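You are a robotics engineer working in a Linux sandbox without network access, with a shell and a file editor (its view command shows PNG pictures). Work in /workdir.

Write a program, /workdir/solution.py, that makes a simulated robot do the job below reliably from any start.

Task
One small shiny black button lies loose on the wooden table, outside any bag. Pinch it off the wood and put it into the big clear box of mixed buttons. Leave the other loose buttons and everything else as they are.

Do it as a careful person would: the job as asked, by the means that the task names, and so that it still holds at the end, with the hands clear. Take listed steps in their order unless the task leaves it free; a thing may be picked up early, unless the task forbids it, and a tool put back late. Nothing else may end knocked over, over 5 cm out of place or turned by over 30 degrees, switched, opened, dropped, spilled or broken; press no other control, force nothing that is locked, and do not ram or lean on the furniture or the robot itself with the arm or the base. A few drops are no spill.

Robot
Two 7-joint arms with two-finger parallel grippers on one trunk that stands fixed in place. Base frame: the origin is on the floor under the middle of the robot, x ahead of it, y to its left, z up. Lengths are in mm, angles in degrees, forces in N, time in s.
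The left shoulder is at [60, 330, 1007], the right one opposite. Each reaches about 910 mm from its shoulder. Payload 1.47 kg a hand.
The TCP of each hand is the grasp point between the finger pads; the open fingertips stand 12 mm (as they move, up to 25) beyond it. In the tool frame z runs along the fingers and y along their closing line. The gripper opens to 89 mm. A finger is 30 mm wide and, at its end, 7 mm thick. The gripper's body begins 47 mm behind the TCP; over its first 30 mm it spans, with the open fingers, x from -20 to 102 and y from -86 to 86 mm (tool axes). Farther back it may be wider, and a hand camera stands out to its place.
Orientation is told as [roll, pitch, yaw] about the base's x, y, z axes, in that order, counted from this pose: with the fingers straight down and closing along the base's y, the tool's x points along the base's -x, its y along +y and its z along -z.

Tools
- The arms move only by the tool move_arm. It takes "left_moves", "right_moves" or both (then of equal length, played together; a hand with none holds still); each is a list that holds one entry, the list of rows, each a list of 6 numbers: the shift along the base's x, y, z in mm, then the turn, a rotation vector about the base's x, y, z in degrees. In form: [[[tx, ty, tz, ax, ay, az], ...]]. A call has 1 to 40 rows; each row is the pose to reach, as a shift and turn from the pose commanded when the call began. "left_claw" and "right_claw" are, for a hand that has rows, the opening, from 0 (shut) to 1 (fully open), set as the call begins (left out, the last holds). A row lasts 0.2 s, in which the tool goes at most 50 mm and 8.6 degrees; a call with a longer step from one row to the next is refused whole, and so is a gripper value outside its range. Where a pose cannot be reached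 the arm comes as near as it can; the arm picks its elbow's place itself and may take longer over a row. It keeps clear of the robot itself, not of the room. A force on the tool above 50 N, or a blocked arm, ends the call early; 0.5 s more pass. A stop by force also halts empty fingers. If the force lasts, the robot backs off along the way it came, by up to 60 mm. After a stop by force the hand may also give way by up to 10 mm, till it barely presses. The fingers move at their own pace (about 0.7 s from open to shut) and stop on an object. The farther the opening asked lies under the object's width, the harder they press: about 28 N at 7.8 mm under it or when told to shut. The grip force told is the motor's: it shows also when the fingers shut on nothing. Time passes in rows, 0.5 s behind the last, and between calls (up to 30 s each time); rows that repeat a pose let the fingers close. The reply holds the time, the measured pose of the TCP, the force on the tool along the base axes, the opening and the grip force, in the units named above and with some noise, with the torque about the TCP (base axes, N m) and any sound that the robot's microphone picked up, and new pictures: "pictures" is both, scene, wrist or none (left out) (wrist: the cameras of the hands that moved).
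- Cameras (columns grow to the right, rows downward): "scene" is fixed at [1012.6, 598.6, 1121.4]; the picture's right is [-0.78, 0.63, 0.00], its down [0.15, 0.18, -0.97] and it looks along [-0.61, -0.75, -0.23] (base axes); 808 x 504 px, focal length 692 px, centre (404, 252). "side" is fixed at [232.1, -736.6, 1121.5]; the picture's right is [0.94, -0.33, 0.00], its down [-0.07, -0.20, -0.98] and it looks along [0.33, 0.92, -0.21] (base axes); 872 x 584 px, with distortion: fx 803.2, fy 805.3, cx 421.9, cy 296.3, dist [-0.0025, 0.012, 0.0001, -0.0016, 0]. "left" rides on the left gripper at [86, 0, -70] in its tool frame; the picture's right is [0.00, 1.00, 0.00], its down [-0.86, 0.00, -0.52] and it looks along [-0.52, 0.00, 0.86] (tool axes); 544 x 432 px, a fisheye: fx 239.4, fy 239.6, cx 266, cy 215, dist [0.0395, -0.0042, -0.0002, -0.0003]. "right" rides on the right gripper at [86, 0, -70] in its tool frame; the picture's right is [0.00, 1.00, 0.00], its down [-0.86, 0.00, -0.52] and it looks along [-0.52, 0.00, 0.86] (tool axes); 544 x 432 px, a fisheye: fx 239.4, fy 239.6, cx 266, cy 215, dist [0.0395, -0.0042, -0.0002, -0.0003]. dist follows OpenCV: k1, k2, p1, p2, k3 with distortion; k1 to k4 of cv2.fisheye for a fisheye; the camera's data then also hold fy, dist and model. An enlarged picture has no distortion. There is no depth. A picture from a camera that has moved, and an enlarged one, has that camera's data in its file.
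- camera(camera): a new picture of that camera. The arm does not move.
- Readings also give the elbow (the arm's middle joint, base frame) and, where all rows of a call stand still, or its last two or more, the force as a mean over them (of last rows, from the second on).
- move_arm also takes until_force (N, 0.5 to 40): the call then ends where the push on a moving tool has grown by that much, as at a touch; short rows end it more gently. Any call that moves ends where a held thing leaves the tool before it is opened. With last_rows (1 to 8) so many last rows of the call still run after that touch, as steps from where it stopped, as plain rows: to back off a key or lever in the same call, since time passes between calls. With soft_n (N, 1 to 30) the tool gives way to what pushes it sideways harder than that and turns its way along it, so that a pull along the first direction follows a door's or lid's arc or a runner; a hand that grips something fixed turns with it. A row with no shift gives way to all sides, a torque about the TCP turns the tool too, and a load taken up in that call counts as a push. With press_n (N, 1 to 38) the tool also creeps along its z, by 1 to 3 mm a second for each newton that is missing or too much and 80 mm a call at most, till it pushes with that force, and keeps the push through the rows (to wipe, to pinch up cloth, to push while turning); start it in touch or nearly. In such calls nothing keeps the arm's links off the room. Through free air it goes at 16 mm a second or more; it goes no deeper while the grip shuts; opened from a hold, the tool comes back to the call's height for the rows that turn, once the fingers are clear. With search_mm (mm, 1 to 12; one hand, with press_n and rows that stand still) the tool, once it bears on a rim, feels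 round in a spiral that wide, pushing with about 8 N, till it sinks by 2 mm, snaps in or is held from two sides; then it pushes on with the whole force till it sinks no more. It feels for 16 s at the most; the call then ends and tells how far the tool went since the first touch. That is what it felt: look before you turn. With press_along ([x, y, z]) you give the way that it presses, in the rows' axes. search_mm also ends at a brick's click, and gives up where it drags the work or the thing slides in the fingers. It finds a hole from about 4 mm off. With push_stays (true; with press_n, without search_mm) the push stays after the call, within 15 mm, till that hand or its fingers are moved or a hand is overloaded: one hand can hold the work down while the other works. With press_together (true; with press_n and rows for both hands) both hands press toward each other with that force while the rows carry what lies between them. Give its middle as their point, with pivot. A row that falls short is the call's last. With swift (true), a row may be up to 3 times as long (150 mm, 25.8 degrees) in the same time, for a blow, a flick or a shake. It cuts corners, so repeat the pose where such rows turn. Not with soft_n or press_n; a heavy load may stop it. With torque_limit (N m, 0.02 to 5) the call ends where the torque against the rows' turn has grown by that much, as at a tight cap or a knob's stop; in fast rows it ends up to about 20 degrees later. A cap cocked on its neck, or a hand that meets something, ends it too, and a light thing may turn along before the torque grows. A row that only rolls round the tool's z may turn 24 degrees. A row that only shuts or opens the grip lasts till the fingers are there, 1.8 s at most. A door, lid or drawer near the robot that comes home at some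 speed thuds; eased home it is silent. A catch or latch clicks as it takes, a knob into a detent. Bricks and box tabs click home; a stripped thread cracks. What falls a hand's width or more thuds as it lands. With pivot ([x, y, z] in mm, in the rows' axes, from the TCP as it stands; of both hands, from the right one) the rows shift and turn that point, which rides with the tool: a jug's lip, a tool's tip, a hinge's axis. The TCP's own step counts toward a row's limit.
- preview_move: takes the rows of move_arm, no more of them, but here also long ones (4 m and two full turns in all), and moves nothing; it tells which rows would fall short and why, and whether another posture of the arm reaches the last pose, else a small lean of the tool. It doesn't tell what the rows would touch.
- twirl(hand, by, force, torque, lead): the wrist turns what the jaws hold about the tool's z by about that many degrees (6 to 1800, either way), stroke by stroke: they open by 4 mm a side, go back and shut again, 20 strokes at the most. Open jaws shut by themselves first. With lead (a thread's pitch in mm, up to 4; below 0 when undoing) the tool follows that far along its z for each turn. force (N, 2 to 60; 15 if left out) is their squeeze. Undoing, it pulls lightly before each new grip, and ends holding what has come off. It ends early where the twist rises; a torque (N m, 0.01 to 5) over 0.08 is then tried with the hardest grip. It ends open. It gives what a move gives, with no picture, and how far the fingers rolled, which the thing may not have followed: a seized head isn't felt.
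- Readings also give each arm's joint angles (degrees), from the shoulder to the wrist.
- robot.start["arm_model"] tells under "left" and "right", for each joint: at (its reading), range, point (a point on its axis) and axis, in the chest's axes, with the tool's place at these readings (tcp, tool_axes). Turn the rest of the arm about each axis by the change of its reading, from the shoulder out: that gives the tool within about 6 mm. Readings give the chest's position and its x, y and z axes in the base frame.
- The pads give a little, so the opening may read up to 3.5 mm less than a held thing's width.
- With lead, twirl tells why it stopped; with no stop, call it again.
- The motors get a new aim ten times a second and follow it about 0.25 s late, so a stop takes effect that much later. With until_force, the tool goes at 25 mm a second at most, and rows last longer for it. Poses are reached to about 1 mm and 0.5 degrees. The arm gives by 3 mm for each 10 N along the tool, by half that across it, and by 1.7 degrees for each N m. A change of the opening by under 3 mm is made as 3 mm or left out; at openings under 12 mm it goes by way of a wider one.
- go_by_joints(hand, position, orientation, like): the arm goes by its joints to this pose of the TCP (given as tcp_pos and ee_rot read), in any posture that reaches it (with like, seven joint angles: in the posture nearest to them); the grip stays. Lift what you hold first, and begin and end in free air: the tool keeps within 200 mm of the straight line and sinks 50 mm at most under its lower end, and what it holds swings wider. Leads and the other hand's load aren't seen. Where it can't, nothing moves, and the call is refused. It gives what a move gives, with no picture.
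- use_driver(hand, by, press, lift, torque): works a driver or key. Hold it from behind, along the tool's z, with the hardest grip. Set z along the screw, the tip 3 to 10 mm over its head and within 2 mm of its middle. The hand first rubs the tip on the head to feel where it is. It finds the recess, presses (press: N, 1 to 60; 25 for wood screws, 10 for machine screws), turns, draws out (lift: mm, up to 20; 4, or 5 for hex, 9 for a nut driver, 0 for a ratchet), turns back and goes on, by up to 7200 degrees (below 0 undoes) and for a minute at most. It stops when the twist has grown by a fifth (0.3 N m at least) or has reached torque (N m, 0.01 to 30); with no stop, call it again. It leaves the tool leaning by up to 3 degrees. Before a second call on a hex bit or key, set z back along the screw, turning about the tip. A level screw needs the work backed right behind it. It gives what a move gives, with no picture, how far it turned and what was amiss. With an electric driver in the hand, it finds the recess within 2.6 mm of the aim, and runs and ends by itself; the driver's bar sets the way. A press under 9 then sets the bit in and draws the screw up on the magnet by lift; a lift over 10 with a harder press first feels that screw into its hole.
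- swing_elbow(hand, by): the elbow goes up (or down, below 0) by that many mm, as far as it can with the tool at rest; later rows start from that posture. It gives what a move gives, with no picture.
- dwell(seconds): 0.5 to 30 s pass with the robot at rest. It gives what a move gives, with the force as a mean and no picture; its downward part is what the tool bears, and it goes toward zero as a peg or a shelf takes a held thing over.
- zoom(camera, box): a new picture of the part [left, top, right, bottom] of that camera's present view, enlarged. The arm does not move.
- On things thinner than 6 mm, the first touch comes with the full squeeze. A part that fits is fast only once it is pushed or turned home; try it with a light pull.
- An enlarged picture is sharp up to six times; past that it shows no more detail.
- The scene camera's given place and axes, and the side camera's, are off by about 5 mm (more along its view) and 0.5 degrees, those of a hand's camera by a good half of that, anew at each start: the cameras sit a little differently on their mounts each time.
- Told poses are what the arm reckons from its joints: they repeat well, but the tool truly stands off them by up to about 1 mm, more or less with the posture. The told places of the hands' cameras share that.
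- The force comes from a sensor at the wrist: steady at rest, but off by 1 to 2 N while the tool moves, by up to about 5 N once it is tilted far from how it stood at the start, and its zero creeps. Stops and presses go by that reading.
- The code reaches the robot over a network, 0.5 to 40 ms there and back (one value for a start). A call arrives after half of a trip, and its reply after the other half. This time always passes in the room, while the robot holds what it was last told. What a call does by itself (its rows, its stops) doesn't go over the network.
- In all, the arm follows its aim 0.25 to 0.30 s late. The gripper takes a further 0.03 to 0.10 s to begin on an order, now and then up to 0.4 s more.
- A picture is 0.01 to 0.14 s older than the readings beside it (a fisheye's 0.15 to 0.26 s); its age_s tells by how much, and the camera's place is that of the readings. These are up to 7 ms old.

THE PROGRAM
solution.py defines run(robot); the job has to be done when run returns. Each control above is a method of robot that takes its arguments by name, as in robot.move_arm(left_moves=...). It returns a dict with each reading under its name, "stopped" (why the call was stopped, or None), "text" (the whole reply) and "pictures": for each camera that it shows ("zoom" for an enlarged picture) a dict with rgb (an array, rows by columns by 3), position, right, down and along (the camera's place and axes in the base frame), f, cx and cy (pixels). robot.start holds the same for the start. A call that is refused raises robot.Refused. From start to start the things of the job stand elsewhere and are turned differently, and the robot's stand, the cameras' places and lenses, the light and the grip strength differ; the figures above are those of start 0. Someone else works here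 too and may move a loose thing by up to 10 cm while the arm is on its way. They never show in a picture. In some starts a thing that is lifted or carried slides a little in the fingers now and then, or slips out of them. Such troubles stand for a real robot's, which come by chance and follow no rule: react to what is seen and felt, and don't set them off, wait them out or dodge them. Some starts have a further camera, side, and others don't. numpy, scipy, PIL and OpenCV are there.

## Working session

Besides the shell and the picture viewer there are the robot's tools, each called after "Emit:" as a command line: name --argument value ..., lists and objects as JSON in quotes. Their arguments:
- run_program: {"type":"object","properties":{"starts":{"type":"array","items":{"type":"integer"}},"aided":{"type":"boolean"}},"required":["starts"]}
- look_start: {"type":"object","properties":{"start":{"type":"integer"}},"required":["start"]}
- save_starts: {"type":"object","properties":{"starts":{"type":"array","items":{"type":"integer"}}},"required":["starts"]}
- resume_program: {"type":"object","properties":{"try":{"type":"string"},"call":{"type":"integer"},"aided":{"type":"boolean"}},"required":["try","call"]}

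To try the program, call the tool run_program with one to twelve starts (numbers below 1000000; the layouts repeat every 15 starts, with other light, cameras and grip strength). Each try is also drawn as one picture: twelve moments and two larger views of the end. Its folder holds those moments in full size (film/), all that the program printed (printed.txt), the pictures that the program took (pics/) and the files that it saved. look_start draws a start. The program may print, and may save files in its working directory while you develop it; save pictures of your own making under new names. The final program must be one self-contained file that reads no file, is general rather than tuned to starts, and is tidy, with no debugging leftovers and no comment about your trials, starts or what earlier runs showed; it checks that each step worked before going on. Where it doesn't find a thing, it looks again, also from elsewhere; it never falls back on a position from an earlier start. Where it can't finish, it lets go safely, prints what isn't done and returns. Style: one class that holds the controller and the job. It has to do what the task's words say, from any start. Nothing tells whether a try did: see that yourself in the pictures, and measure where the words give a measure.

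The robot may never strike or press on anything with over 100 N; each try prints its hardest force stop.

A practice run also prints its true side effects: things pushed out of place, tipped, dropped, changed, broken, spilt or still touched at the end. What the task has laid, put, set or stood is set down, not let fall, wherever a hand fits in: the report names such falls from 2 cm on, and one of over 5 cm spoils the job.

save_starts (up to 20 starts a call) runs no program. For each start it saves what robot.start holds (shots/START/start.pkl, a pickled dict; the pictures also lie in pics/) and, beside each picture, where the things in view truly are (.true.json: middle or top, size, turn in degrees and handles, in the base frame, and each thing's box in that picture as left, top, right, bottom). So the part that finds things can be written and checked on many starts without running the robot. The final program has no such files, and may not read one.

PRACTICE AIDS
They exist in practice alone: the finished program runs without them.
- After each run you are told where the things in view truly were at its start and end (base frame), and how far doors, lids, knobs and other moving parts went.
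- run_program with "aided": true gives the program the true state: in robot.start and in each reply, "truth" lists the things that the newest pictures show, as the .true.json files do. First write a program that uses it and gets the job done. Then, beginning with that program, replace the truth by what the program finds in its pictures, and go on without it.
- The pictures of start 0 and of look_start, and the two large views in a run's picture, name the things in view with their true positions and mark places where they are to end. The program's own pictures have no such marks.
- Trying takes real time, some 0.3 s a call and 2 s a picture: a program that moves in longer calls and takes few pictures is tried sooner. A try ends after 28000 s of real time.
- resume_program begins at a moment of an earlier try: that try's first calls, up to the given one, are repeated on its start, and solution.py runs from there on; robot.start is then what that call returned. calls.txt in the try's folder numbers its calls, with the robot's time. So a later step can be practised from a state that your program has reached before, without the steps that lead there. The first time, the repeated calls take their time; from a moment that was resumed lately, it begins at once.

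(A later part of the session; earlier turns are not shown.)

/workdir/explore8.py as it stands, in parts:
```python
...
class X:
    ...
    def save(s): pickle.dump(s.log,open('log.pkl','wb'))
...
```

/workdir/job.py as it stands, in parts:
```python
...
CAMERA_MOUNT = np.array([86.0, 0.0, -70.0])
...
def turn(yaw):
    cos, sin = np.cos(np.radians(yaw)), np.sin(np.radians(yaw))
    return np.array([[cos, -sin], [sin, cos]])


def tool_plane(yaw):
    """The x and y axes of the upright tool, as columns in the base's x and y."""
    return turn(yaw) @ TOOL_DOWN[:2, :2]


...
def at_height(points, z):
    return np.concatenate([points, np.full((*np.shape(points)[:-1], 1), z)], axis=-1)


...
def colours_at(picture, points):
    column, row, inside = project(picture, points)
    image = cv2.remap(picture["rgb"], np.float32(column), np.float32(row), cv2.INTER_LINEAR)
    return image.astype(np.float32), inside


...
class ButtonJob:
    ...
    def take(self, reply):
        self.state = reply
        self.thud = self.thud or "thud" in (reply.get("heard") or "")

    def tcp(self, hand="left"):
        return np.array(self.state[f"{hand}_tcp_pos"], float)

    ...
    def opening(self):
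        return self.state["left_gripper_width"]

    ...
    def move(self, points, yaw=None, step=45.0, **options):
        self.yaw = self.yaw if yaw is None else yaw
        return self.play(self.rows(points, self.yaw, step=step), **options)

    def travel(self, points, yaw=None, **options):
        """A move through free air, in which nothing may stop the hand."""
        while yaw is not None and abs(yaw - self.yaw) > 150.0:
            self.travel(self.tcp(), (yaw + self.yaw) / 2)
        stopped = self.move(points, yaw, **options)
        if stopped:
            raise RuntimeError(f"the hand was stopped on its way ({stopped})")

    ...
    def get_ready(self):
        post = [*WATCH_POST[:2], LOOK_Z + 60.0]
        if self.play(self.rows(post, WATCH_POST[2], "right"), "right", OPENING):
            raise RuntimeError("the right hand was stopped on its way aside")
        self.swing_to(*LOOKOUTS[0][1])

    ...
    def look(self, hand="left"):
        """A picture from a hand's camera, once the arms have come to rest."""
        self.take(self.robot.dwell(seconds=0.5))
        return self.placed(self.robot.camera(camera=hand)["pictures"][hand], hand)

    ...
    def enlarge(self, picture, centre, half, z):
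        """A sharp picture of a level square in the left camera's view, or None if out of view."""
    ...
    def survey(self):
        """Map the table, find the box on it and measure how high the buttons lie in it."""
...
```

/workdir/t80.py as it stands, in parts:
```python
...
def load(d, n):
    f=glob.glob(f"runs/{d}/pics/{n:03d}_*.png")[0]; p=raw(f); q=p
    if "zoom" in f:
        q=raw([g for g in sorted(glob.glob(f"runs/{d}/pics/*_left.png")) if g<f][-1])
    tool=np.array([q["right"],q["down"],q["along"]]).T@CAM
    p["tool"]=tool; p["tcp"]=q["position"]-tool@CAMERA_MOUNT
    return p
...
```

```bash
cd /workdir; cat solution.py | sed -n 520,890p
```

```text
            self.box = [middle, yaw]

    def outside_box(self, points):
        """How far points lie outside the box's rim, seen from above; below 0 inside."""
        middle, yaw = self.box
        return (np.abs((points - middle) @ turn(yaw)) - BOX_SIZE / 2).max(axis=-1)

    def obstacles(self):
        """The map of how high things stand; what could not be measured counts as tall."""
        heights = np.where(self.wood | (self.inland < 2 * MAP_STEP), 0.0, self.relief)
        gap, nearest = ndimage.distance_transform_edt(np.isnan(heights), return_indices=True)
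        heights = np.where(gap * MAP_STEP < 15.0, heights[tuple(nearest)], BOX_HEIGHT)
        heights = ndimage.median_filter(heights, size=5)
        heights[self.outside_box(self.map) < 0.0] = BOX_HEIGHT
        heights[self.outside_box(self.map) < -RIM_WIDTH] = self.heap_top
        return np.minimum(heights, BOX_HEIGHT)

    def buttons_on_table(self, picture, centre, half):
        """The black buttons on the table that an enlarged part of this picture shows."""
        close_up = self.enlarge(picture, centre, half, self.table_z)
        buttons = black_buttons(close_up, centre, half, self.table_z) if close_up else []
        return [{**button, "picture": close_up} for button in buttons if self.is_on_table(button)]

    def is_on_table(self, button):
        """Whether it is neither in the box nor past the edge; wood around it earns some leeway."""
        leeway = 15.0 if button["on_wood"] else 0.0
        return (self.outside_box(button["place"]) > -10.0 - leeway
                and sample(self.inland, self.map, button["place"][None])[0] > 10.0 - leeway)

    def is_new(self, button):
        """Whether the first pictures show nothing as black where this button lies now."""
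        grid = square_grid(button["place"], 12.0, 1.0)
        views = [top_view(picture, grid, self.seen_z)
                 for picture in [button["picture"], *self.first_pictures]]
        tones = [blur(image.max(axis=-1) + 2.0 * np.ptp(image, axis=-1), 1.5)[seen].min()
                 for image, seen in views if seen.mean() > 0.8]
        return len(tones) > 1 and min(tones[1:]) > 1.5 * tones[0]

    def is_loose(self, button):
        """Whether this is surely the loose button, and not one in a bag."""
        moved = np.linalg.norm(button["place"] - self.last_place)
        return button["on_wood"] or (button["free"] > FREE
                                     and (moved < 3 * BUTTON_WIDTH or self.is_new(button)))

    def doubts(self, button):
        """How often a closer look at this button's place has shown nothing."""
        return sum(np.linalg.norm(button["place"] - place) < BUTTON_WIDTH
                   for place in self.false_leads)

    def scan(self, picture):
        """Yield the black buttons in the left camera's view, going through it tile by tile."""
        pitch = 0.6 * (picture["position"][2] - self.table_z)
        ahead = picture["position"][:2] + 0.2 * pitch * turn(self.yaw)[:, 0]
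        tiles = square_grid(ahead, pitch, pitch).reshape(-1, 2)
        for centre in sorted(tiles, key=lambda tile: np.linalg.norm(tile - ahead)):
            image, seen = top_view(picture, square_grid(centre, pitch / 2, 3.0), self.table_z)
            if (seen & woody(image)).mean() > 0.02:
                yield from self.buttons_on_table(picture, centre, pitch / 2 + 20.0)

    def sightings(self):
        """Yield the black buttons seen from where the hand is, then from every lookout."""
        yield from self.scan(self.look())
        for lookouts in LOOKOUTS:
            pair = []
            for lookout in lookouts:
                pair.append(self.look_from(lookout))
                self.map_wood(pair[-1])
                yield from self.scan(pair[-1])
            self.map_relief(pair)

    def search(self):
        """The loose button, else the likeliest one that has come to lie among things; or None."""
        likely = []
        for button in self.sightings():
            if self.is_loose(button) and not self.doubts(button):
                return button
            if (self.is_loose(button) or self.is_new(button)) and self.doubts(button) < 2:
                likely.append(button)
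        return max(likely, key=lambda button: button["free"] - self.doubts(button), default=None)

    # Pinching

    def plan_pinch(self, button):
        """The yaw, and the button's place along the pads, that leave the hand the most room."""
        place, step = button["place"], 0.5
        grid = square_grid(place, 45.0, step)
        image, seen = top_view(button["picture"], grid, self.table_z)
        warm = warmth(blur(image, 1.0))
        distance = np.linalg.norm(grid - place, axis=-1)
        ground = np.median(warm[(distance > 9.0) & (distance < 14.0)])
        foreign = seen & (warm < 0.72 * ground) & (distance > 9.0)
        foreign = morph(foreign, cv2.MORPH_OPEN, 1.5 / step) | (distance > 60.0)
        crowding = np.clip(1.0 - ndimage.distance_transform_edt(~foreign) * step / 5.0, 0.0, 1.0)
        sweep = square_grid((0.0, 0.0), OPENING / 2 + FINGER_THICKNESS, 1.0).reshape(-1, 2)
        sweep = sweep[np.abs(sweep[:, 0]) <= FINGER_WIDTH / 2]
        obstacles = self.obstacles()
        sight, sight_heights = sight_lines()
        yaws, plans = np.arange(-20, 325, 5), []
        rolls = self.state["left_joint angles"][-1] + yaws - self.yaw
        for yaw in yaws[np.abs(rolls) < WRIST_RANGE]:
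            axes = tool_plane(yaw)
            points, heights = hand_underside(yaw, 3.0 + len(self.missed_yaws))
            points, heights = points[heights > 20.0], heights[heights > 20.0]
            # A button that shoots out of the jaws goes along their closing line.
            shot = sample(self.inland, self.map, place + np.outer([-40.0, 40.0], axes[:, 1])).min()
            cost = max(50.0 - shot, 0.0) / 5.0 + abs(yaw - 45.0) / 60.0
            cost += sum(abs(yaw - missed) < 15.0 for missed in self.missed_yaws)
            if button["on_edge"]:
                cost += 200.0 * (button["axis"] @ axes[:, 1]) ** 2
            for offset in range(-11, 12):
                centre = place - offset * axes[:, 0]
                clash = sample(obstacles, self.map, centre + points) - heights
                crowd = sample(crowding, grid, centre + sweep @ axes.T).sum()
                hidden = sample(obstacles, self.map, centre + sight @ axes.T) > sight_heights
                plans.append((cost + offset ** 2 / 12.0 + crowd / 8.0 + 10.0 * hidden.any()
                              + np.maximum(clash, 0.0).sum() / 20.0, yaw, offset))
        return min(plans)[1:]

    def straddle(self, place, yaw, offset):
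        """Stand the open fingers on the table on both sides of the button."""
        axes, aim = tool_plane(yaw), np.array([offset, 0.0])
        self.travel(self.over(place - axes @ aim, HOVER), yaw)
        felt = self.table_z != self.seen_z
        for _ in range(3):
            if not self.feel_down(-20.0) or self.tip_height() > (5.0 if felt else 18.0):
                return False
            tips = self.tcp() - [0.0, 0.0, TIP]
            picture = self.enlarge(self.look(), tips[:2], 30.0, tips[2])
            seen, camera_error = between_jaws(picture, self.opening(), aim)
            if seen is None:
                return False
            error = seen - aim
            if np.abs(error).max() < 2.5:
                self.camera_error[:2] = camera_error
                self.table_z = min(self.table_z, tips[2]) if felt else tips[2]
                return True
            self.travel([self.tcp() + [0.0, 0.0, 16.0], self.tcp() + [*(axes @ error), 16.0]])
        return False

    def squeeze(self):
        """Shut the fingers while they bear lightly on what is under them."""
        press = {"press_n": TOUCH, "press_along": [0.0, 0.0, -1.0]}
        self.stay(**press)
        self.stay(4, opening=0.0, **press)

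    def step_up(self):
        """Stand the fingertips on a larger button that the black one lies on."""
        self.stay(4, opening=OPENING)
        self.move(self.over(self.tcp()[:2], 2 * BUTTON_THICKNESS))
        self.stay(4, opening=BUTTON_WIDTH + 3.0)
        self.feel_down(0.0)

    def look_closely(self, place):
        """The button near this place as seen from above it, or from a little aside; or None."""
        self.rise()
        for aside in ([0.0, 0.0], [-30.0, 30.0], [-30.0, -30.0]):
            camera = tool_plane(self.yaw) @ (CAMERA_MOUNT[:2] + aside)
            self.travel(self.over(place - camera, HOVER), opening=OPENING)
            buttons = [seen for seen in self.buttons_on_table(self.look(), place, 70.0)
                       if np.linalg.norm(seen["place"] - place) < 30.0]
            if buttons:
                return max(buttons, key=lambda seen: seen["free"])
        return None

    def pinch(self, place):
        """Take the button that was seen at this place between the fingertips."""
        self.last_place = place
        button = self.look_closely(place)
        if not button:
            self.false_leads.append(place)
            return False
        yaw, offset = self.plan_pinch(button)
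        if self.straddle(button["place"], yaw, offset):
            self.squeeze()
            if self.opening() > BUTTON_WIDTH + 6.0:
                self.step_up()
                self.squeeze()
            # A grip by its faces will do on bare wood; elsewhere it may have caught a bag too.
            by_faces = (button["on_edge"] and button["on_wood"]
                        and abs(self.opening() - BUTTON_THICKNESS) < 1.0)
            if self.holding() and (by_faces or self.opening() > BUTTON_WIDTH - 4.0):
                return True
        self.missed_yaws.append(yaw)
        return False

    def is_cramped(self, button):
        """Whether the box leaves an upright hand too little room to pinch the button."""
        return self.outside_box(button["place"]) < (45.0 if len(self.missed_yaws) > 1 else 15.0)

    def open_wood(self, near, outward):
        """A place near this one with bare wood all around and room for the laid-back hand."""
        bare = ndimage.distance_transform_edt(morph(self.wood, cv2.MORPH_CLOSE, 3.0)) * MAP_STEP
        room = ndimage.distance_transform_edt(self.obstacles() < 20.0) * MAP_STEP
        lane = np.min([sample(room, self.map, self.map + back * outward)
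                       for back in range(40, 260, 20)], axis=0)
        way = np.linalg.norm(self.map - near, axis=-1)
        return self.map[peak(np.minimum(bare, 30.0) + np.minimum(lane, 80.0) / 2 - way / 10.0)]

    def pinch_by_corners(self, place, outward):
        """Take the button between the low corners of the laid-back fingers and back off."""
        picture = self.enlarge(self.look(), place, 35.0, self.table_z)
        if picture is None:
            return False
        picture["position"] = picture["position"] - picture["tool"] @ self.camera_error
        buttons = black_buttons(picture, place, 35.0, self.table_z)
        if not buttons:
            return False
        behind = max(buttons, key=lambda seen: seen["free"])["place"] + CORNER * outward
        self.move(self.over(behind, 3.0), step=12.0, until_force=NUDGE)
        self.feel_down(-20.0)
        self.squeeze()
        if not self.holding():
            self.stay(4, opening=OPENING)
        self.move([self.tcp() + [*(back * outward), CLEARANCE] for back in (4.0, 35.0)], step=15.0)
        return self.holding()

    def draw_out(self, place):
        """Reach under the box's rim with the hand laid back and move the button to open wood."""
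        middle, yaw = self.box
        spot = (place - middle) @ turn(yaw)
        side = np.argmax(np.abs(spot) - BOX_SIZE / 2)
        outward = np.sign(spot[side]) * turn(yaw)[:, side]
        stand_off = place + STAND_OFF * outward
        if not self.swing_to(*stand_off, np.degrees(np.arctan2(outward[1], outward[0])), SLANT):
            return
        self.travel(self.over(stand_off, HOVER), opening=OPENING)
        self.feel_down(STAND_HEIGHT)
        if abs(self.tip_height() - STAND_HEIGHT) < 5.0 and self.pinch_by_corners(place, outward):
            self.last_place = self.open_wood(stand_off, outward)
            self.move(self.over(self.last_place + CORNER * outward, CLEARANCE), step=15.0)
            self.feel_down(-20.0)
        self.let_go()
        self.swing_to(*self.lookouts[1])

    # Carrying

    def route(self, goal):
        """TCP positions of a low way to the goal, round tall things and back from the edge."""
        obstacles = self.obstacles()
        lowest = np.zeros_like(obstacles)
        points, heights = hand_underside(self.yaw, CLEARANCE)
        for height in np.unique(heights):
            cells = np.rint(points[heights == height] / MAP_STEP).astype(int) + 40
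            footprint = np.zeros((81, 81), np.uint8)
            footprint[tuple(cells.T)] = 1
            lowest = np.maximum(lowest, cv2.dilate(obstacles, footprint) - height)
        toll = 1.0 + lowest / 10.0 + np.clip(50.0 - self.inland, 0.0, None) / 15.0
        toll += 20.0 * np.linalg.norm(lean(self.map), axis=-1)
        start = self.tcp()[:2]
        bends = square_grid((start + goal) / 2, 240.0, 15.0).reshape(-1, 1, 2)
        t = np.linspace(0.0, 1.0, 121)[:, None]
        curves = (1 - t) ** 2 * start + 2 * t * (1 - t) * bends + t ** 2 * goal
        steps = np.linalg.norm(np.gradient(curves, axis=1), axis=-1)
        best = np.argmin((sample(toll, self.map, curves) * steps).sum(axis=1))
        curve, way = curves[best], np.cumsum(steps[best])
        needed = np.minimum(sample(lowest, self.map, curve) + CLEARANCE, CROSSING)
        count = min(int(way[-1] / 22.0) + 2, 30)
        stops, stride = np.linspace(way[0], way[-1], count, retstep=True)
        # The arm lags behind its aim, so it starts to climb a whole stride early.
        return [self.over(curve[np.abs(way - stop).argmin()],
                          needed[(way > stop - stride / 2) & (way < stop + stride)].max())
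                for stop in stops]

    def carry(self):
        """Take the button over the rim, as low as is safe all the way; False if it slips out."""
        self.follow_box()
        for _ in range(3):
            self.move(self.route(self.box[0] + LANDING))
            if self.holding():
                self.follow_box()
            if not self.holding():
                return False
            if self.outside_box(self.tcp()[:2]) < -WELL_INSIDE:
                return True
        raise RuntimeError("the hand did not get over the box")

    def set_down(self):
        """Let the button go at the top of the heap; False if it slips out on the way down."""
        self.feel_down(self.heap_top - HEAP_DIP)
        if not self.holding():
            return False
        if self.tip_height() > self.heap_top + 5.0:
            raise RuntimeError("the fingers did not get down to the buttons in the box")
        self.move(self.tcp() + [0.0, 0.0, BUTTON_THICKNESS + 1.0], opening=BUTTON_WIDTH + 5.0)
        # A heap that gives way can flick the button up, so the nearly shut fingers cover it.
        self.stay(opening=BUTTON_WIDTH / 2)
        self.take(self.robot.dwell(seconds=SETTLING))
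        return True

    def withdraw(self):
        """Draw the hand back from the box without any of its buttons clinging to the fingers."""
        for _ in range(4):
            self.move(self.over(self.last_place, self.heap_top + SHEDDING), until_force=TOUCH)
            for opening in (0.0, OPENING):
                self.stay(opening=opening)
            views = zip(self.first_pictures[::-1], self.lookouts[::-1])
            if not all(clings(before, self.look_from(lookout)) for before, lookout in views):
                return
            self.travel(self.over(self.last_place, HOVER))
        print("Not done: a button from the box clings to the fingers and would not come off.")

    def table_is_clear(self):
        """Watch the heap come to rest and see that the button has stayed in."""
        picture = self.look_from(self.lookouts[1])
        for _ in range(10):
            self.take(self.robot.dwell(seconds=STILL))
            before, picture = picture, self.look()
            if not has_stirred((before, picture), self.last_place, self.seen_z + self.heap_top):
                break
        return not any(map(self.is_loose, self.scan(picture))) and not self.thud

    # The job

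    def put_button_in_box(self):
        """True once the button is set down in the box, False if it has slipped out over it."""
        over_box = drawing = False
        for _ in range(ATTEMPTS):
            button = self.search()
            if not button and self.thud:
                raise RuntimeError("it was heard to fall and was not found again")
            if not button and over_box:
                return False
            if not button:
                raise RuntimeError("no loose black button was found on the table")
            self.thud = over_box = False
            drawing = not drawing and self.is_cramped(button)
            if drawing:
                self.draw_out(button["place"])
                continue
            if self.pinch(button["place"]):
                placed = self.carry() and self.set_down()
                self.last_place = self.tcp()[:2]
                inside = -self.outside_box(self.last_place)
                over_box = inside > -CLEARANCE
                if inside > WELL_INSIDE:
                    self.withdraw()
                    if self.table_is_clear():
                        return placed
            self.let_go()
            if len(self.missed_yaws) == MISSES:
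                raise RuntimeError("it could not be pinched where it lies")
        raise RuntimeError("the button would not stay in the fingers")

    def back_out(self):
        """Lay a button that is still held back on the table, and lift the hand clear."""
        if self.holding():
            self.move(self.route(self.last_place))
            self.feel_down(-20.0)
        self.let_go()

    def run(self):
        try:
            self.get_ready()
            self.survey()
            if self.put_button_in_box():
                print("Done: the black button is set down in the box.")
            else:
                print("Not set down: the black button slipped out over the box. It is nowhere "
                      "on the table, so it should lie in the box.")
        except (RuntimeError, self.robot.Refused) as reason:
            print(f"Not done: the black button is not set down in the box, since {reason}.")
            self.back_out()


def run(robot):
    ButtonJob(robot).run()
```

View /workdir/v/tips.png

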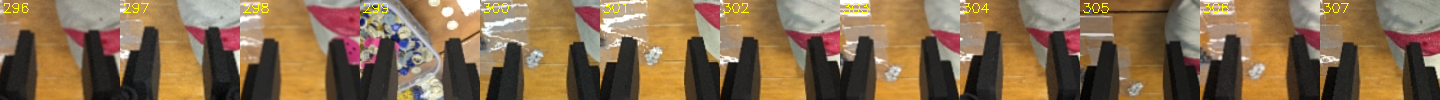

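```bash
cd /workdir; ls runs | tail -14; cat runs/104_start298/printed.txt; ls runs/104_start298/pics | tr '\n' ' '; echo; cat runs/104_start299/printed.txt;  ls runs/104_start299/pics | tr '\n' ' '; cat pv.py tl.py tips.py
```

```text
103_start1169
103_start1170
104_start296
104_start297
104_start298
104_start299
104_start300
104_start301
104_start302
104_start303
104_start304
104_start305
104_start306
104_start307
Not done: a button from the box clings to the fingers and would not come off.
Done: the black button is set down in the box.
000_left.json 000_left.png 000_right.json 000_right.png 000_scene.json 000_scene.png 000_side.json 000_side.png 006_left.json 006_left.png 009_left.json 009_left.png 012_left.json 012_left.png 013_zoom.json 013_zoom.png 016_left.json 016_left.png 017_zoom.json 017_zoom.png 022_left.json 022_left.png 023_zoom.json 023_zoom.png 027_left.json 027_left.png 028_zoom.json 028_zoom.png 033_right.json 033_right.png 037_right.json 037_right.png 051_left.json 051_left.png 054_left.json 054_left.png 064_left.json 064_left.png 067_left.json 067_left.png 077_left.json 077_left.png 081_left.json 081_left.png 091_left.json 091_left.png 094_left.json 094_left.png 099_left.json 099_left.png 103_left.json 103_left.png 104_zoom.json 104_zoom.png 105_zoom.json 105_zoom.png 106_zoom.json 106_zoom.png 107_zoom.json 107_zoom.png 108_zoom.json 108_zoom.png 109_zoom.json 109_zoom.png 110_zoom.json 110_zoom.png 111_zoom.json 111_zoom.png 
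Not done: the black button is not set down in the box, since it was heard to fall and was not found again.
000_left.json 000_left.png 000_right.json 000_right.png 000_scene.json 000_scene.png 000_side.json 000_side.png 006_left.json 006_left.png 010_left.json 010_left.png 013_left.json 013_left.png 014_zoom.json 014_zoom.png 017_left.json 017_left.png 018_zoom.json 018_zoom.png 023_left.json 023_left.png 024_zoom.json 024_zoom.png 028_right.json 028_right.png 032_right.json 032_right.png 046_left.json 046_left.png 049_left.json 049_left.png 053_left.json 053_left.png 054_zoom.json 054_zoom.png 055_zoom.json 055_zoom.png 056_zoom.json 056_zoom.png 057_zoom.json 057_zoom.png 058_zoom.json 058_zoom.png 059_zoom.json 059_zoom.png 060_zoom.json 060_zoom.png 061_zoom.json 061_zoom.png 064_left.json 064_left.png 065_zoom.json 065_zoom.png 066_zoom.json 066_zoom.png 067_zoom.json 067_zoom.png 068_zoom.json 068_zoom.png 069_zoom.json 069_zoom.png 070_zoom.json 070_zoom.png 071_zoom.json 071_zoom.png 072_zoom.json 072_zoom.png 076_left.json 076_left.png 077_zoom.json 077_zoom.png 078_zoom.json 078_zoom.png 079_zoom.json 079_zoom.png 080_zoom.json 080_zoom.png 081_zoom.json 081_zoom.png 082_zoom.json 082_zoom.png 083_zoom.json 083_zoom.png 084_zoom.json 084_zoom.png 087_left.json 087_left.png 088_zoom.json 088_zoom.png 089_zoom.json 089_zoom.png 090_zoom.json 090_zoom.png 091_zoom.json 091_zoom.png 092_zoom.json 092_zoom.png 093_zoom.json 093_zoom.png 094_zoom.json 094_zoom.png 095_zoom.json 095_zoom.png 099_left.json 099_left.png 100_zoom.json 100_zoom.png 101_zoom.json 101_zoom.png 102_zoom.json 102_zoom.png 103_zoom.json 103_zoom.png 104_zoom.json 104_zoom.png 105_zoom.json 105_zoom.png 106_zoom.json 106_zoom.png 107_zoom.json 107_zoom.png 110_left.json 110_left.png 111_zoom.json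 111_zoom.png 112_zoom.json 112_zoom.png 113_zoom.json 113_zoom.png 114_zoom.json 114_zoom.png 115_zoom.json 115_zoom.png 116_zoom.json 116_zoom.png 117_zoom.json 117_zoom.png 121_left.json 121_left.png 122_zoom.json 122_zoom.png 123_zoom.json 123_zoom.png 124_zoom.json 124_zoom.png 125_zoom.json 125_zoom.png 126_zoom.json 126_zoom.png 127_zoom.json 127_zoom.png 130_left.json 130_left.png 131_zoom.json 131_zoom.png 132_zoom.json 132_zoom.png 133_zoom.json 133_zoom.png 134_zoom.json 134_zoom.png 135_zoom.json 135_zoom.png 139_left.json 139_left.png 140_zoom.json 140_zoom.png 141_zoom.json 141_zoom.png 142_zoom.json 142_zoom.png 143_zoom.json 143_zoom.png 144_zoom.json 144_zoom.png 145_zoom.json 145_zoom.png 148_left.json 148_left.png 149_zoom.json 149_zoom.png 150_zoom.json 150_zoom.png 151_zoom.json 151_zoom.png 152_zoom.json 152_zoom.png 153_zoom.json 153_zoom.png 154_zoom.json 154_zoom.png import glob, cv2, numpy as np, sys
d=sys.argv[1]; ims=[]
for n in sys.argv[2:]:
    f=glob.glob(f"runs/{d}/pics/{int(n):03d}_*.png")[0]; im=cv2.imread(f); s=min(420/im.shape[1],330/im.shape[0])
    im=cv2.resize(im,None,fx=s,fy=s,interpolation=cv2.INTER_AREA); c=np.zeros((330,420,3),np.uint8); c[:im.shape[0],:im.shape[1]]=im[:330,:420]
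    cv2.putText(c,f.split('/')[-1],(4,18),0,.6,(0,255,255),2); ims.append(c)
while len(ims)%3: ims.append(ims[0]*0)
cv2.imwrite("v/m.png", np.vstack([np.hstack(ims[i:i+3]) for i in range(0,len(ims),3)]))
import sys, glob
from t80 import *
d=sys.argv[1]; L=[l.split() for l in open(f"runs/{d}/calls.txt")]
out=[];prev=None
for l in L:
    k=l[3][:4]
    if k in("zoom","dwel"): continue
    out.append(f"{l[0]}:{l[1]}{k[0]}")
print(" ".join(out[:int(sys.argv[2])]))
print([(int(f.split('/')[-1][:3]), load(d,int(f.split('/')[-1][:3]))["tcp"].round().astype(int).tolist()) for f in sorted(glob.glob(f"runs/{d}/pics/*left.png"))[3:int(sys.argv[3])]])
from t80 import *
import sys
ims = []
for d in sorted(sum((glob.glob(f"runs/{a}_start*") for a in sys.argv[1:]), [])):
    fs = sorted(glob.glob(d + "/pics/*left.png")); f = fs[-1]
    im = cv2.imread(f)[205:305, 206:326].copy(); cv2.putText(im, d.split("start")[1], (2, 12), 0, .45, (0, 255, 255), 1); ims.append(im)
while len(ims) % 12: ims.append(ims[0] * 0)
cv2.imwrite("v/tips.png", np.vstack([np.hstack(ims[i:i+12]) for i in range(0, len(ims), 12)]))
```

```bash
cd /workdir; python3 pv.py 104_start298 27 33 37 51 54 103; cp v/m.png v/m298.png; python3 pv.py 104_start299 23 24 28 32 46 53; cat runs/104_start299/calls.txt | sed -n 18,45p | cut -c1-260; ls runs/104_start299 runs/104_start299/film
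```

```text
18 29.5 s dwell
19 29.5 s camera
20 29.5 s zoom
21 30.3 s move_arm
22 31.9 s move_arm
23 32.9 s dwell
24 32.9 s camera
25 38.6 s move_arm
26 39.7 s dwell
27 39.7 s camera
28 42.8 s move_arm
29 44.0 s move_arm
30 45.0 s move_arm
31 57.5 s dwell
32 58.6 s move_arm
33 59.5 s move_arm
34 60.7 s move_arm
35 61.6 s move_arm
36 64.5 s move_arm
37 65.5 s dwell
38 65.6 s camera
39 67.1 s move_arm
40 68.1 s dwell
41 68.1 s camera
42 73.7 s dwell
43 74.7 s dwell
44 74.7 s camera
45 74.7 s zoom
runs/104_start299:
calls.txt
film
film.png
pics
printed.txt
solution.py

runs/104_start299/film:
00_0s.png
01_6s.png
02_18s.png
03_28s.png
04_39s.png
05_58s.png
06_65s.png
07_79s.png
08_86s.png
09_94s.png
10_108s.png
11_108s.png
```

View /workdir/v/m298.png

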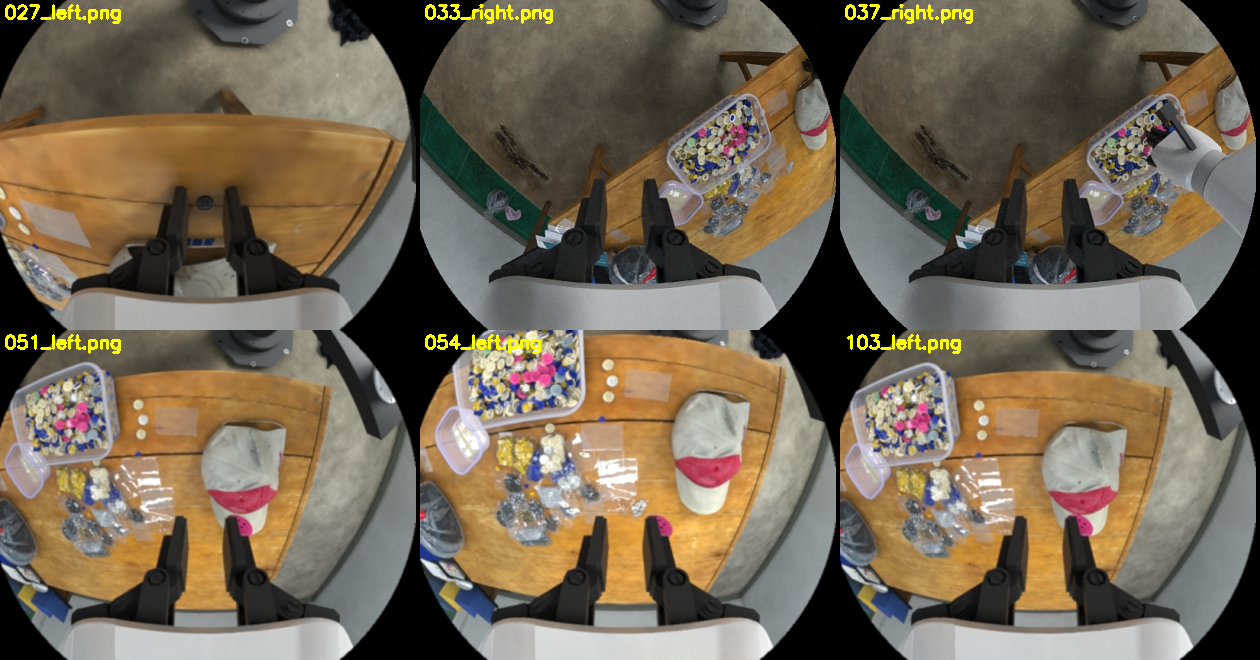

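View /workdir/v/m.png

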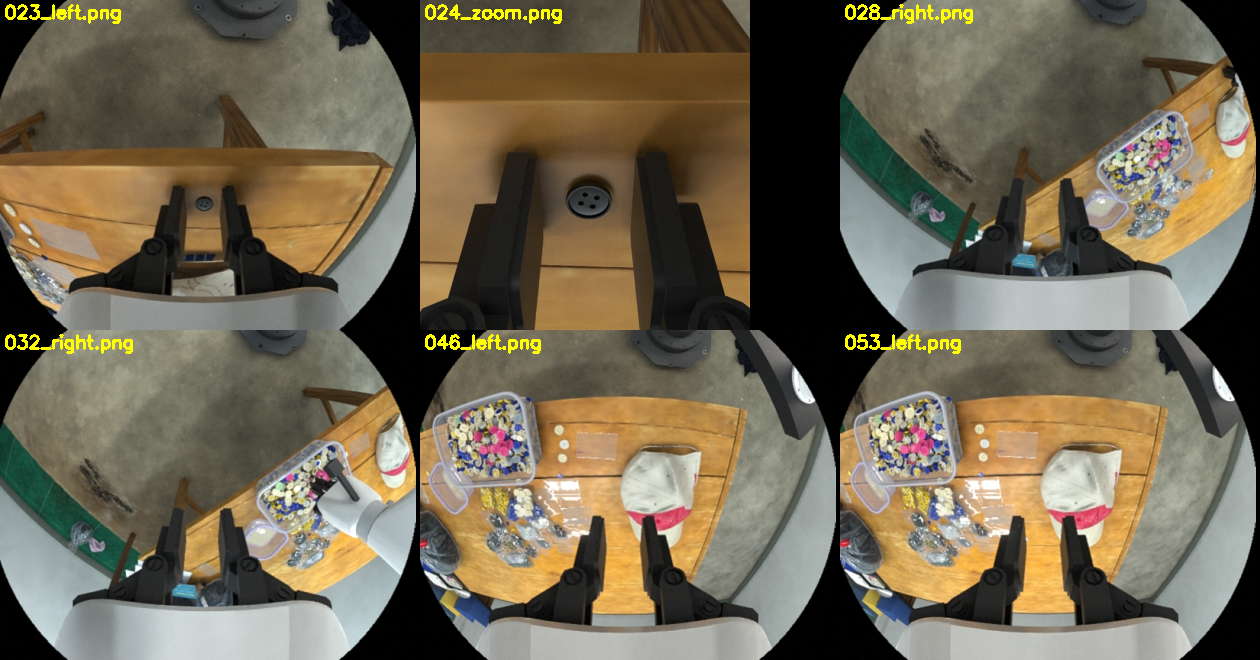

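```bash
cd /workdir; ls *.py | tr '\n' ' '; echo; cat devwrap.py; echo ------; cat exp30.py; echo -----; cat exp28.py; echo; sed -n 24,50p runs/104_start298/calls.txt | tr '\n' ';'
```

```text
base.py data.py devwrap.py dl.py exp1.py exp10.py exp11.py exp12.py exp13.py exp14.py exp15.py exp16.py exp16b.py exp17.py exp18.py exp19.py exp2.py exp20.py exp21.py exp22.py exp23.py exp24.py exp25.py exp26.py exp27.py exp28.py exp29.py exp3.py exp30.py exp31.py exp32.py exp4.py exp5.py exp6.py exp7.py exp8.py exp9.py exph.py explore8.py geo.py hd.py job.py job_try.py job_v1.py job_v10.py job_v11.py job_v11a.py job_v12.py job_v13.py job_v14.py job_v14a.py job_v15.py job_v16.py job_v17.py job_v2.py job_v3.py job_v4.py job_v5.py job_v6.py job_v7.py job_v8.py job_v9.py mont.py ov.py plat.py pv.py shots.py solution.py t1.py t10.py t11.py t12.py t13.py t14.py t15.py t16.py t17.py t18.py t19.py t2.py t20.py t21.py t22.py t23.py t24.py t25.py t26.py t3.py t30.py t31.py t32.py t33.py t34.py t35.py t36.py t37.py t38.py t39.py t4.py t40.py t41.py t42.py t5.py t50.py t51.py t52.py t53.py t54.py t55.py t56.py t57.py t58.py t59.py t6.py t60.py t61.py t62.py t63.py t64.py t65.py t66.py t7.py t70.py t71.py t72.py t73.py t74.py t75.py t76.py t77.py t78.py t79.py t8.py t80.py t81.py t82.py t83.py t84.py t85.py t86.py t87.py t9.py tips.py tl.py vis.py 


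# ---- development wrapper ----
import pickle, time as _time, sys as _sys
_run = run
class _Proxy:
    def __init__(s, r):
        s._r = r; s.start = r.start; s.Refused = r.Refused; s.log = [("start", "start", {}, r.start)]; s.f = open("log.txt", "w")
    def __getattr__(s, n):
        def f(**k):
            fr = _sys._getframe(1); names = []
            while fr and fr.f_code.co_name not in ("run", "put_button_in_box"): names.append(fr.f_code.co_name); fr = fr.f_back
            tag = "/".join(x for x in names[::-1] if x not in ("play", "<listcomp>", "move"))
            o = getattr(s._r, n)(**k)
            s.log.append((tag, n, k, o))
            b = [(t["centre"], t.get("tilt")) for t in o.get("truth", []) or [] if t["name"] == "small button" and t["size"][0] == 12.0][:1]
            rows = len((k.get("left_moves") or [[]])[0])
            print(len(s.log) - 1, tag, n, rows or "", o.get("time_s"), (o.get("stopped") or "")[:75], o.get("left_tcp_pos", ""), o.get("left_ee_rot", [""] * 3)[2], o.get("left_contact_force", ""), o.get("left_gripper_width", ""), o.get("left_gripper_force", ""), o.get("heard") or "", b or "", file=s.f, flush=True)
            return o
        return f
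def _trace(cls, name, px):
    g = getattr(cls, name) if cls else globals()[name]
    def w(*a, **k):
        r = g(*a, **k)
        with np.printoptions(precision=1, suppress=True):
            extra = ""
            if name in ("carry", "pinch", "table_is_clear"):
                j = px.job = a[0]; extra = f"h={j.tip_height():.0f} w={j.state['left_gripper_width']} out={j.outside_box(j.tcp()[:2]):.0f}"
                if not r: px.short.append(f"{name}:NO({extra})")
            if name == "buttons_on_table":
                if r: print("   >> seen", [{k: v for k, v in b.items() if k != "picture"} for b in r], file=px.f, flush=True)
            else: print("   >>", name, np.array(r).round(0).tolist() if name == "route" else r, extra, file=px.f, flush=True)
        return r
    if cls: setattr(cls, name, w)
    else: globals()[name] = w
def run(robot):
    px = _Proxy(robot); px.short = []
    for n in ("measure_heap", "plan_pinch", "route", "buttons_on_table", "carry", "pinch", "table_is_clear"): _trace(ButtonJob, n, px)
    for n in ("between_jaws", "fit_box", "table_height"): _trace(None, n, px)
    try:
        _run(px); j = px.job
        tr = [(t, o["time_s"], [x["centre"] for x in o["truth"] if x["name"] == "small button" and x["size"][0] == 12.0]) for t, n, k, o in px.log if n in ("move_arm", "dwell") and o.get("truth")]
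        last = max(i for i, (t, s, c) in enumerate(tr) if "carry" in t or "lower" in t)
        c = np.array([c[0] for t, s, c in tr[last:] if c]); L = (c[:, :2] - j.box[0]) @ turn(j.box[1])
        px.short.append(f"at {L[0][0]:.0f},{L[0][1]:.0f} z {c[0][2]-740:.0f}>{c[-1][2]-740:.0f} d " + ",".join(f"{v:.0f}" for v in np.linalg.norm(np.diff(c, axis=0), axis=1)[:8]) + f" t={tr[-1][1]-tr[last][1]:.1f}")
        j.move([300.0, 620.0, 1150.0], 150.0)
    finally:
        print(" ".join(px.short)[:600])
        if KEEP:
            for t, n, k, o in px.log:
                for p in o.get("pictures", {}).values(): p["rgb"] = cv2.imencode(".jpg", p["rgb"], [1, 97])[1]
            pickle.dump(px.log, open("log.pkl", "wb"))
KEEP = True
------

def run(robot):
    j = ButtonJob(robot); j.yaw = 45.0; j.table_z = 740.0; log = []
    def note(t):
        r = robot.camera(camera="left")
        c = [x["centre"] for x in r.get("truth", []) if x["name"] == "small button" and x["size"][0] == 12.0]
        log.append(f"{t}{j.state['time_s']}:{[int(v) for v in c[0]] if c else None}{j.state.get('heard') or ''}")
    note("s"); print(j.tcp(), j.opening())
    for k in range(16):
        j.take(robot.dwell(seconds=0.5)); note("")
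    print(" ".join(log))
    j.move([j.tcp() + [0, 0, 80], [300.0, 620.0, 1150.0]], 150.0)
-----

def run(robot):
    rng = np.random.default_rng(); j = ButtonJob(robot); j.get_ready(); j.survey(); out = []; n = [0]
    def shot(tag):
        p = j.look_from(j.lookouts[1]); c = clings(j.first_pictures[-1], p)
        if c or tag[0] == "s":
            im = p["rgb"][205:305, 206:326, ::-1].copy(); cv2.putText(im, f"{tag} {int(c)}", (2, 12), 0, .45, (0, 255, 255), 1); cv2.imwrite(f"shot_{n[0]}.png", im); n[0] += 1
        return c
    for k in range(8):
        spot = j.box[0] + LANDING + rng.uniform(-18, 18, 2)
        j.travel(j.over(spot, HOVER), opening=12.0)
        j.feel_down(j.heap_top - rng.uniform(8, 16))
        j.stay(opening=6.0); j.take(robot.dwell(seconds=2.0)); j.let_go()
        c = shot(f"d{k}"); t = 0
        while c and t < 4:
            t += 1
            j.travel(j.over(spot, HOVER)); j.move(j.over(spot, j.heap_top + SHEDDING))
            j.stay(opening=0.0); w = j.opening(); j.stay(opening=OPENING)
            c = shot(f"s{t} w{w:.0f}")
        out.append((t, int(c)))
    print(j.heap_top, out)
    j.move([300.0, 620.0, 1150.0], 150.0)

24 31.4 s camera;25 31.4 s zoom;26 32.3 s move_arm;27 33.9 s move_arm;28 34.9 s dwell;29 34.9 s camera;30 40.5 s move_arm;31 41.5 s dwell;32 41.5 s camera;33 43.9 s move_arm;34 45.2 s move_arm;35 46.2 s move_arm;36 58.7 s dwell;37 59.8 s move_arm;38 60.8 s move_arm;39 61.8 s move_arm;40 62.7 s move_arm;41 65.0 s move_arm;42 66.0 s dwell;43 66.1 s camera;44 67.3 s move_arm;45 68.3 s dwell;46 68.3 s camera;47 70.5 s move_arm;48 71.9 s move_arm;49 73.1 s move_arm;50 74.0 s move_arm;
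```

```bash
cd /workdir; ls shots | head -3; ls shots/0 shots/0/pics 2>/dev/null | head -30; python3 - <<'E'
import json,glob
f=sorted(glob.glob('shots/*/pics/*scene*.true.json'))[0]
d=json.load(open(f))
print(json.dumps(d)[:3500])
E
```

```text
0
1
10
shots/0:
pics
start.pkl

shots/0/pics:
000_left.json
000_left.png
000_left.true.json
000_right.json
000_right.png
000_right.true.json
000_scene.json
000_scene.png
000_scene.true.json
000_side.json
000_side.png
000_side.true.json
{"time_s": 0.0, "things": [{"name": "small button", "centre": [443.0, 164.0, 741.0], "size": [12.0, 12.0, 3.0], "yaw": 13.0, "tilt": 0, "foot_top_z": [740.0, 743.0]}, {"name": "button box", "centre": [652.0, -70.0, 779.0], "size": [262.0, 178.0, 78.0], "yaw": -44.0, "tilt": 0, "foot_top_z": [740.0, 818.0], "box": [150, 332, 397, 454]}, {"name": "baseball cap", "centre": [507.0, 317.0, 768.0], "corners": [[623.0, 376.0, 750.0], [550.0, 464.0, 745.0], [358.0, 288.0, 740.0], [450.0, 191.0, 748.0]], "top_z": 812.0, "box": [538, 422, 736, 504]}, {"name": "zip bag", "centre": [511.0, 124.0, 740.0], "corners": [[505.0, 173.0, 741.0], [463.0, 138.0, 741.0], [518.0, 73.0, 740.0], [560.0, 109.0, 740.0]], "top_z": 741.0, "box": [445, 431, 525, 461]}, {"name": "large button", "centre": [554.0, 71.0, 742.0], "size": [21.0, 20.0, 4.0], "yaw": 12.0, "tilt": 0, "foot_top_z": [740.0, 744.0], "box": [415, 433, 434, 445]}, {"name": "large button", "centre": [581.0, 87.0, 742.0], "size": [21.0, 20.0, 4.0], "yaw": -28.0, "tilt": 0, "foot_top_z": [740.0, 744.0], "box": [406, 446, 425, 458]}, {"name": "large button", "centre": [538.0, 44.0, 742.0], "size": [21.0, 20.0, 4.0], "yaw": 52.0, "tilt": 0, "foot_top_z": [740.0, 744.0], "box": [411, 420, 429, 431]}, {"name": "small button", "centre": [621.0, 109.0, 741.0], "size":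 [12.0, 12.0, 3.0], "yaw": 79.0, "tilt": 0, "foot_top_z": [740.0, 743.0], "box": [393, 470, 405, 479]}, {"name": "zip bag", "centre": [649.0, 133.0, 741.0], "corners": [[698.0, 124.0, 742.0], [638.0, 183.0, 741.0], [599.0, 145.0, 740.0], [659.0, 85.0, 742.0]], "top_z": 743.0, "box": [348, 477, 438, 504]}, {"name": "zip bag", "centre": [681.0, 209.0, 741.0], "corners": [[730.0, 203.0, 742.0], [665.0, 258.0, 740.0], [630.0, 217.0, 740.0], [694.0, 161.0, 742.0]], "top_z": 743.0}, {"name": "zip bag", "centre": [681.0, 191.0, 740.0], "corners": [[731.0, 204.0, 742.0], [692.0, 241.0, 741.0], [633.0, 181.0, 740.0], [672.0, 142.0, 740.0]], "top_z": 742.0}, {"name": "zip bag", "centre": [713.0, 235.0, 742.0], "corners": [[761.0, 233.0, 751.0], [693.0, 283.0, 741.0], [661.0, 238.0, 740.0], [731.0, 190.0, 741.0]], "top_z": 751.0}]}
```

```bash
cd /workdir; cat > exp33.py <<'E'


def run(robot):
    j = ButtonJob(robot); j.yaw = 45.0; j.table_z = 740.0; log = []
    def note(t):
        r = robot.camera(camera="left")
        c = [x["centre"] for x in r.get("truth", []) if x["name"] == "small button" and x["size"][0] == 12.0]
        log.append(f"{t}{j.state['time_s']}:{[int(v) for v in c[0]] if c else None}{j.state.get('heard') or ''}")
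    note("s"); print(j.tcp(), j.opening(), j.state["left_contact_force"])
    j.take(robot.dwell(seconds=12.0)); note("")
    print(" ".join(log))
    j.move([j.tcp() + [0, 0, 80], [300.0, 620.0, 1150.0]], 150.0)
E
cat job.py exp33.py > solution.py
```

```text
(no output)
```

Emit:
resume_program --try "104_start299" --call 30 --aided true

```text
start 299: the program ran to its end; ended at 66 s after 4 calls; force stops 0; side effects: button black on the floor; picture: runs/105_start299/film.png
truly, at the start (base frame, mm): small button middle [421.0, 186.0, 741.0], turned -65.0 degrees; button box middle [722.0, -70.0, 779.0], turned -44.0 degrees; baseball cap middle [577.0, 317.0, 768.0]; zip bag middle [581.0, 124.0, 740.0]; large button middle [625.0, 71.0, 742.0], turned 12.0 degrees; large button middle [608.0, 44.0, 742.0], turned 52.0 degrees; large button middle [652.0, 87.0, 742.0], turned -28.0 degrees
truly, at the end (base frame, mm): small button middle [484.0, -1220.0, 6.0], turned 53.0 degrees; button box middle [722.0, -70.0, 779.0], turned -44.0 degrees
[691.1 -67.6 840.2] 6.5 [0.0, 0.0, 0.0]
s45.0:[692, -69, 798] 57.5:[689, -953, 6]thud, thud, thud, thud
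```

```bash
cd /workdir; cat > exp33.py <<'E'


def run(robot):
    j = ButtonJob(robot); j.yaw = 45.0; j.table_z = 740.0; log = []
    def note(t):
        r = j.state
        c = [(x["centre"], x.get("tilt")) for x in r.get("truth", []) if x["name"] == "small button" and x["size"][0] == 12.0]
        log.append(f"{t}{j.state['time_s']}:{[int(v) for v in c[0][0]] if c else None}t{c[0][1] if c else ''}{j.state.get('heard') or ''}")
    robot.camera(camera="left"); note("s")
    import time
    for k in range(40):
        time.sleep(0.25); j.take({**j.state, **robot.camera(camera="left")}); note("")
    print(" ".join(log))
    j.move([j.tcp() + [0, 0, 80], [300.0, 620.0, 1150.0]], 150.0)
E
cat job.py exp33.py > solution.py
```

```text
(no output)
```

Emit:
resume_program --try "104_start299" --call 30 --aided true

```text
start 299: the program ran to its end; ended at 63 s after 42 calls; force stops 0; side effects: button black on the floor; picture: runs/106_start299/film.png
truly, at the start (base frame, mm): small button middle [421.0, 186.0, 741.0], turned -65.0 degrees; button box middle [722.0, -70.0, 779.0], turned -44.0 degrees; baseball cap middle [577.0, 317.0, 768.0]; zip bag middle [581.0, 124.0, 740.0]; large button middle [625.0, 71.0, 742.0], turned 12.0 degrees; large button middle [608.0, 44.0, 742.0], turned 52.0 degrees; large button middle [652.0, 87.0, 742.0], turned -28.0 degrees
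truly, at the end (base frame, mm): small button middle [484.0, -1220.0, 6.0], turned 53.0 degrees; button box middle [722.0, -70.0, 779.0], turned -44.0 degrees
s45.0:[692, -69, 798]t59 45.0:[692, -69, 798]t59 45.0:[692, -69, 798]t59 45.0:[692, -69, 798]t57 45.0:[692, -69, 798]t57 45.0:[692, -69, 797]t54 45.0:[692, -69, 797]t54 45.0:[692, -69, 797]t48 45.0:[692, -69, 797]t48 45.0:[692, -69, 797]t49 45.0:[692, -69, 797]t49 45.0:[692, -69, 797]t47 45.0:[693, -70, 793]t53 45.0:[695, -79, 810]t64 45.0:[695, -80, 810]t63 45.0:[695, -80, 810]t66 45.0:[696, -81, 810]t65 45.0:[698, -82, 811]t71 45.0:[706, -85, 818]t83 45.0:[729, -96, 841]t86 45.0:[760, -104, 865]t87 45.0:[789, -118, 886]t90 45.0:[818, -130, 908]t89 45.0:[850, -134, 929]t89 45.0:[882, -139, 950]t89 45.0:[915, -143, 967]t98 45.0:[945, -150, 984]t94 45.0:[976, -156, 1002]t94 45.0:[1007, -162, 1021]t94 45.0:[1039, -167, 1039]t94 45.0:[1071, -171, 1058]t94 45.0:[1102, -174, 1076]t94 45.0:[1134, -176, 1094]t94 45.0:[1167, -178, 1108]t103 45.0:[1198, -184, 1124]t98 45.0:[1228, -190, 1139]t98 45.0:[1246, -205, 1156]t65 45.0:[1227, -237, 1113]t112 45.0:[1165, -316, 809]t86 45.0:[1065, -448, 766]t89 45.0:[974, -573, 431]t88
```

```bash
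cd /workdir; cat > exp34.py <<'E'


def run(robot):
    j = ButtonJob(robot); j.get_ready(); j.survey()
    mid, yaw = j.box
    cam = tool_plane(45.0) @ CAMERA_MOUNT[:2]
    j.travel([*(mid + [-45.0, 20.0]), 930.0], 45.0, opening=89.0)
    ticks = np.meshgrid(np.arange(-135, 135.1, 0.35), np.arange(-92, 92.1, 0.35))
    grid = mid + np.dstack(ticks) @ turn(yaw).T
    ims = []
    for k in range(4):
        p = j.look(); z = j.enlarge(p, mid, 125.0, j.seen_z + 65.0)
        ims.append(colours_at(z, at_height(grid, j.seen_z + 65.0))[0])
        j.take(robot.dwell(seconds=15.0))
    np.save("heap.npy", np.array(ims).astype(np.uint8)); print(j.box, j.heap_top)
    j.move([300.0, 620.0, 1150.0], 150.0)
E
cat job.py exp34.py > solution.py
```

```text
(no output)
```

Emit:
run_program --starts '[1171,1172,1173,1174]' --aided true

```text
start 1171: the program ran to its end; ended at 88 s after 26 calls; force stops 0; side effects: none; picture: runs/107_start1171/film.png
truly, at the start (base frame, mm): small button middle [395.0, 206.0, 741.0], turned 1.0 degrees; button box middle [652.0, -70.0, 779.0], turned -44.0 degrees; baseball cap middle [507.0, 317.0, 768.0]; large button middle [538.0, 44.0, 742.0], turned 52.0 degrees; zip bag middle [511.0, 124.0, 740.0]; large button middle [554.0, 71.0, 742.0], turned 12.0 degrees; large button middle [581.0, 87.0, 742.0], turned -28.0 degrees; small button middle [621.0, 109.0, 741.0], turned 79.0 degrees; zip bag middle [649.0, 133.0, 741.0]; zip bag middle [681.0, 209.0, 741.0]; zip bag middle [681.0, 191.0, 740.0]; large button middle [708.0, 40.0, 742.0], turned 110.0 degrees
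truly, at the end (base frame, mm): small button middle [395.0, 206.0, 741.0], turned 1.0 degrees; button box middle [652.0, -70.0, 779.0], turned -44.0 degrees
[array([647., -74.]), -44] 71.0

start 1172: the program ran to its end; ended at 89 s after 26 calls; force stops 0; side effects: none; picture: runs/107_start1172/film.png
truly, at the start (base frame, mm): small button middle [536.0, 95.0, 741.0], turned 137.0 degrees; button box middle [722.0, -70.0, 779.0], turned -44.0 degrees; baseball cap middle [577.0, 317.0, 768.0]; zip bag middle [581.0, 124.0, 740.0]; large button middle [625.0, 71.0, 742.0], turned 12.0 degrees; large button middle [608.0, 44.0, 742.0], turned 52.0 degrees; large button middle [652.0, 87.0, 742.0], turned -28.0 degrees; small button middle [692.0, 109.0, 741.0], turned 79.0 degrees
truly, at the end (base frame, mm): small button middle [536.0, 95.0, 741.0], turned 137.0 degrees; button box middle [722.0, -70.0, 779.0], turned -44.0 degrees
[array([722., -68.]), -44] 70.0

start 1173: the program ran to its end; ended at 88 s after 26 calls; force stops 0; side effects: none; picture: runs/107_start1173/film.png
truly, at the start (base frame, mm): small button middle [439.0, 176.0, 741.0], turned 110.0 degrees; button box middle [687.0, -35.0, 779.0], turned -44.0 degrees; large button middle [573.0, 79.0, 742.0], turned 52.0 degrees; baseball cap middle [542.0, 352.0, 768.0]; large button middle [590.0, 107.0, 742.0], turned 12.0 degrees; zip bag middle [546.0, 160.0, 740.0]; large button middle [616.0, 122.0, 742.0], turned -28.0 degrees; small button middle [656.0, 144.0, 741.0], turned 79.0 degrees; large button middle [743.0, 75.0, 742.0], turned 110.0 degrees
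truly, at the end (base frame, mm): small button middle [439.0, 176.0, 741.0], turned 110.0 degrees; button box middle [687.0, -35.0, 779.0], turned -44.0 degrees
[array([686., -35.]), -44] 70.0

start 1174: the program ran to its end; ended at 90 s after 26 calls; force stops 0; side effects: none; picture: runs/107_start1174/film.png
truly, at the start (base frame, mm): small button middle [474.0, 209.0, 741.0], turned -42.0 degrees; button box middle [722.0, -70.0, 779.0], turned -44.0 degrees; baseball cap middle [577.0, 317.0, 768.0]; zip bag middle [581.0, 124.0, 740.0]; large button middle [608.0, 44.0, 742.0], turned 52.0 degrees; large button middle [625.0, 71.0, 742.0], turned 12.0 degrees; large button middle [652.0, 87.0, 742.0], turned -28.0 degrees
truly, at the end (base frame, mm): small button middle [474.0, 209.0, 741.0], turned -42.0 degrees; button box middle [722.0, -70.0, 779.0], turned -44.0 degrees
[array([722., -71.]), -44] 70.0
```

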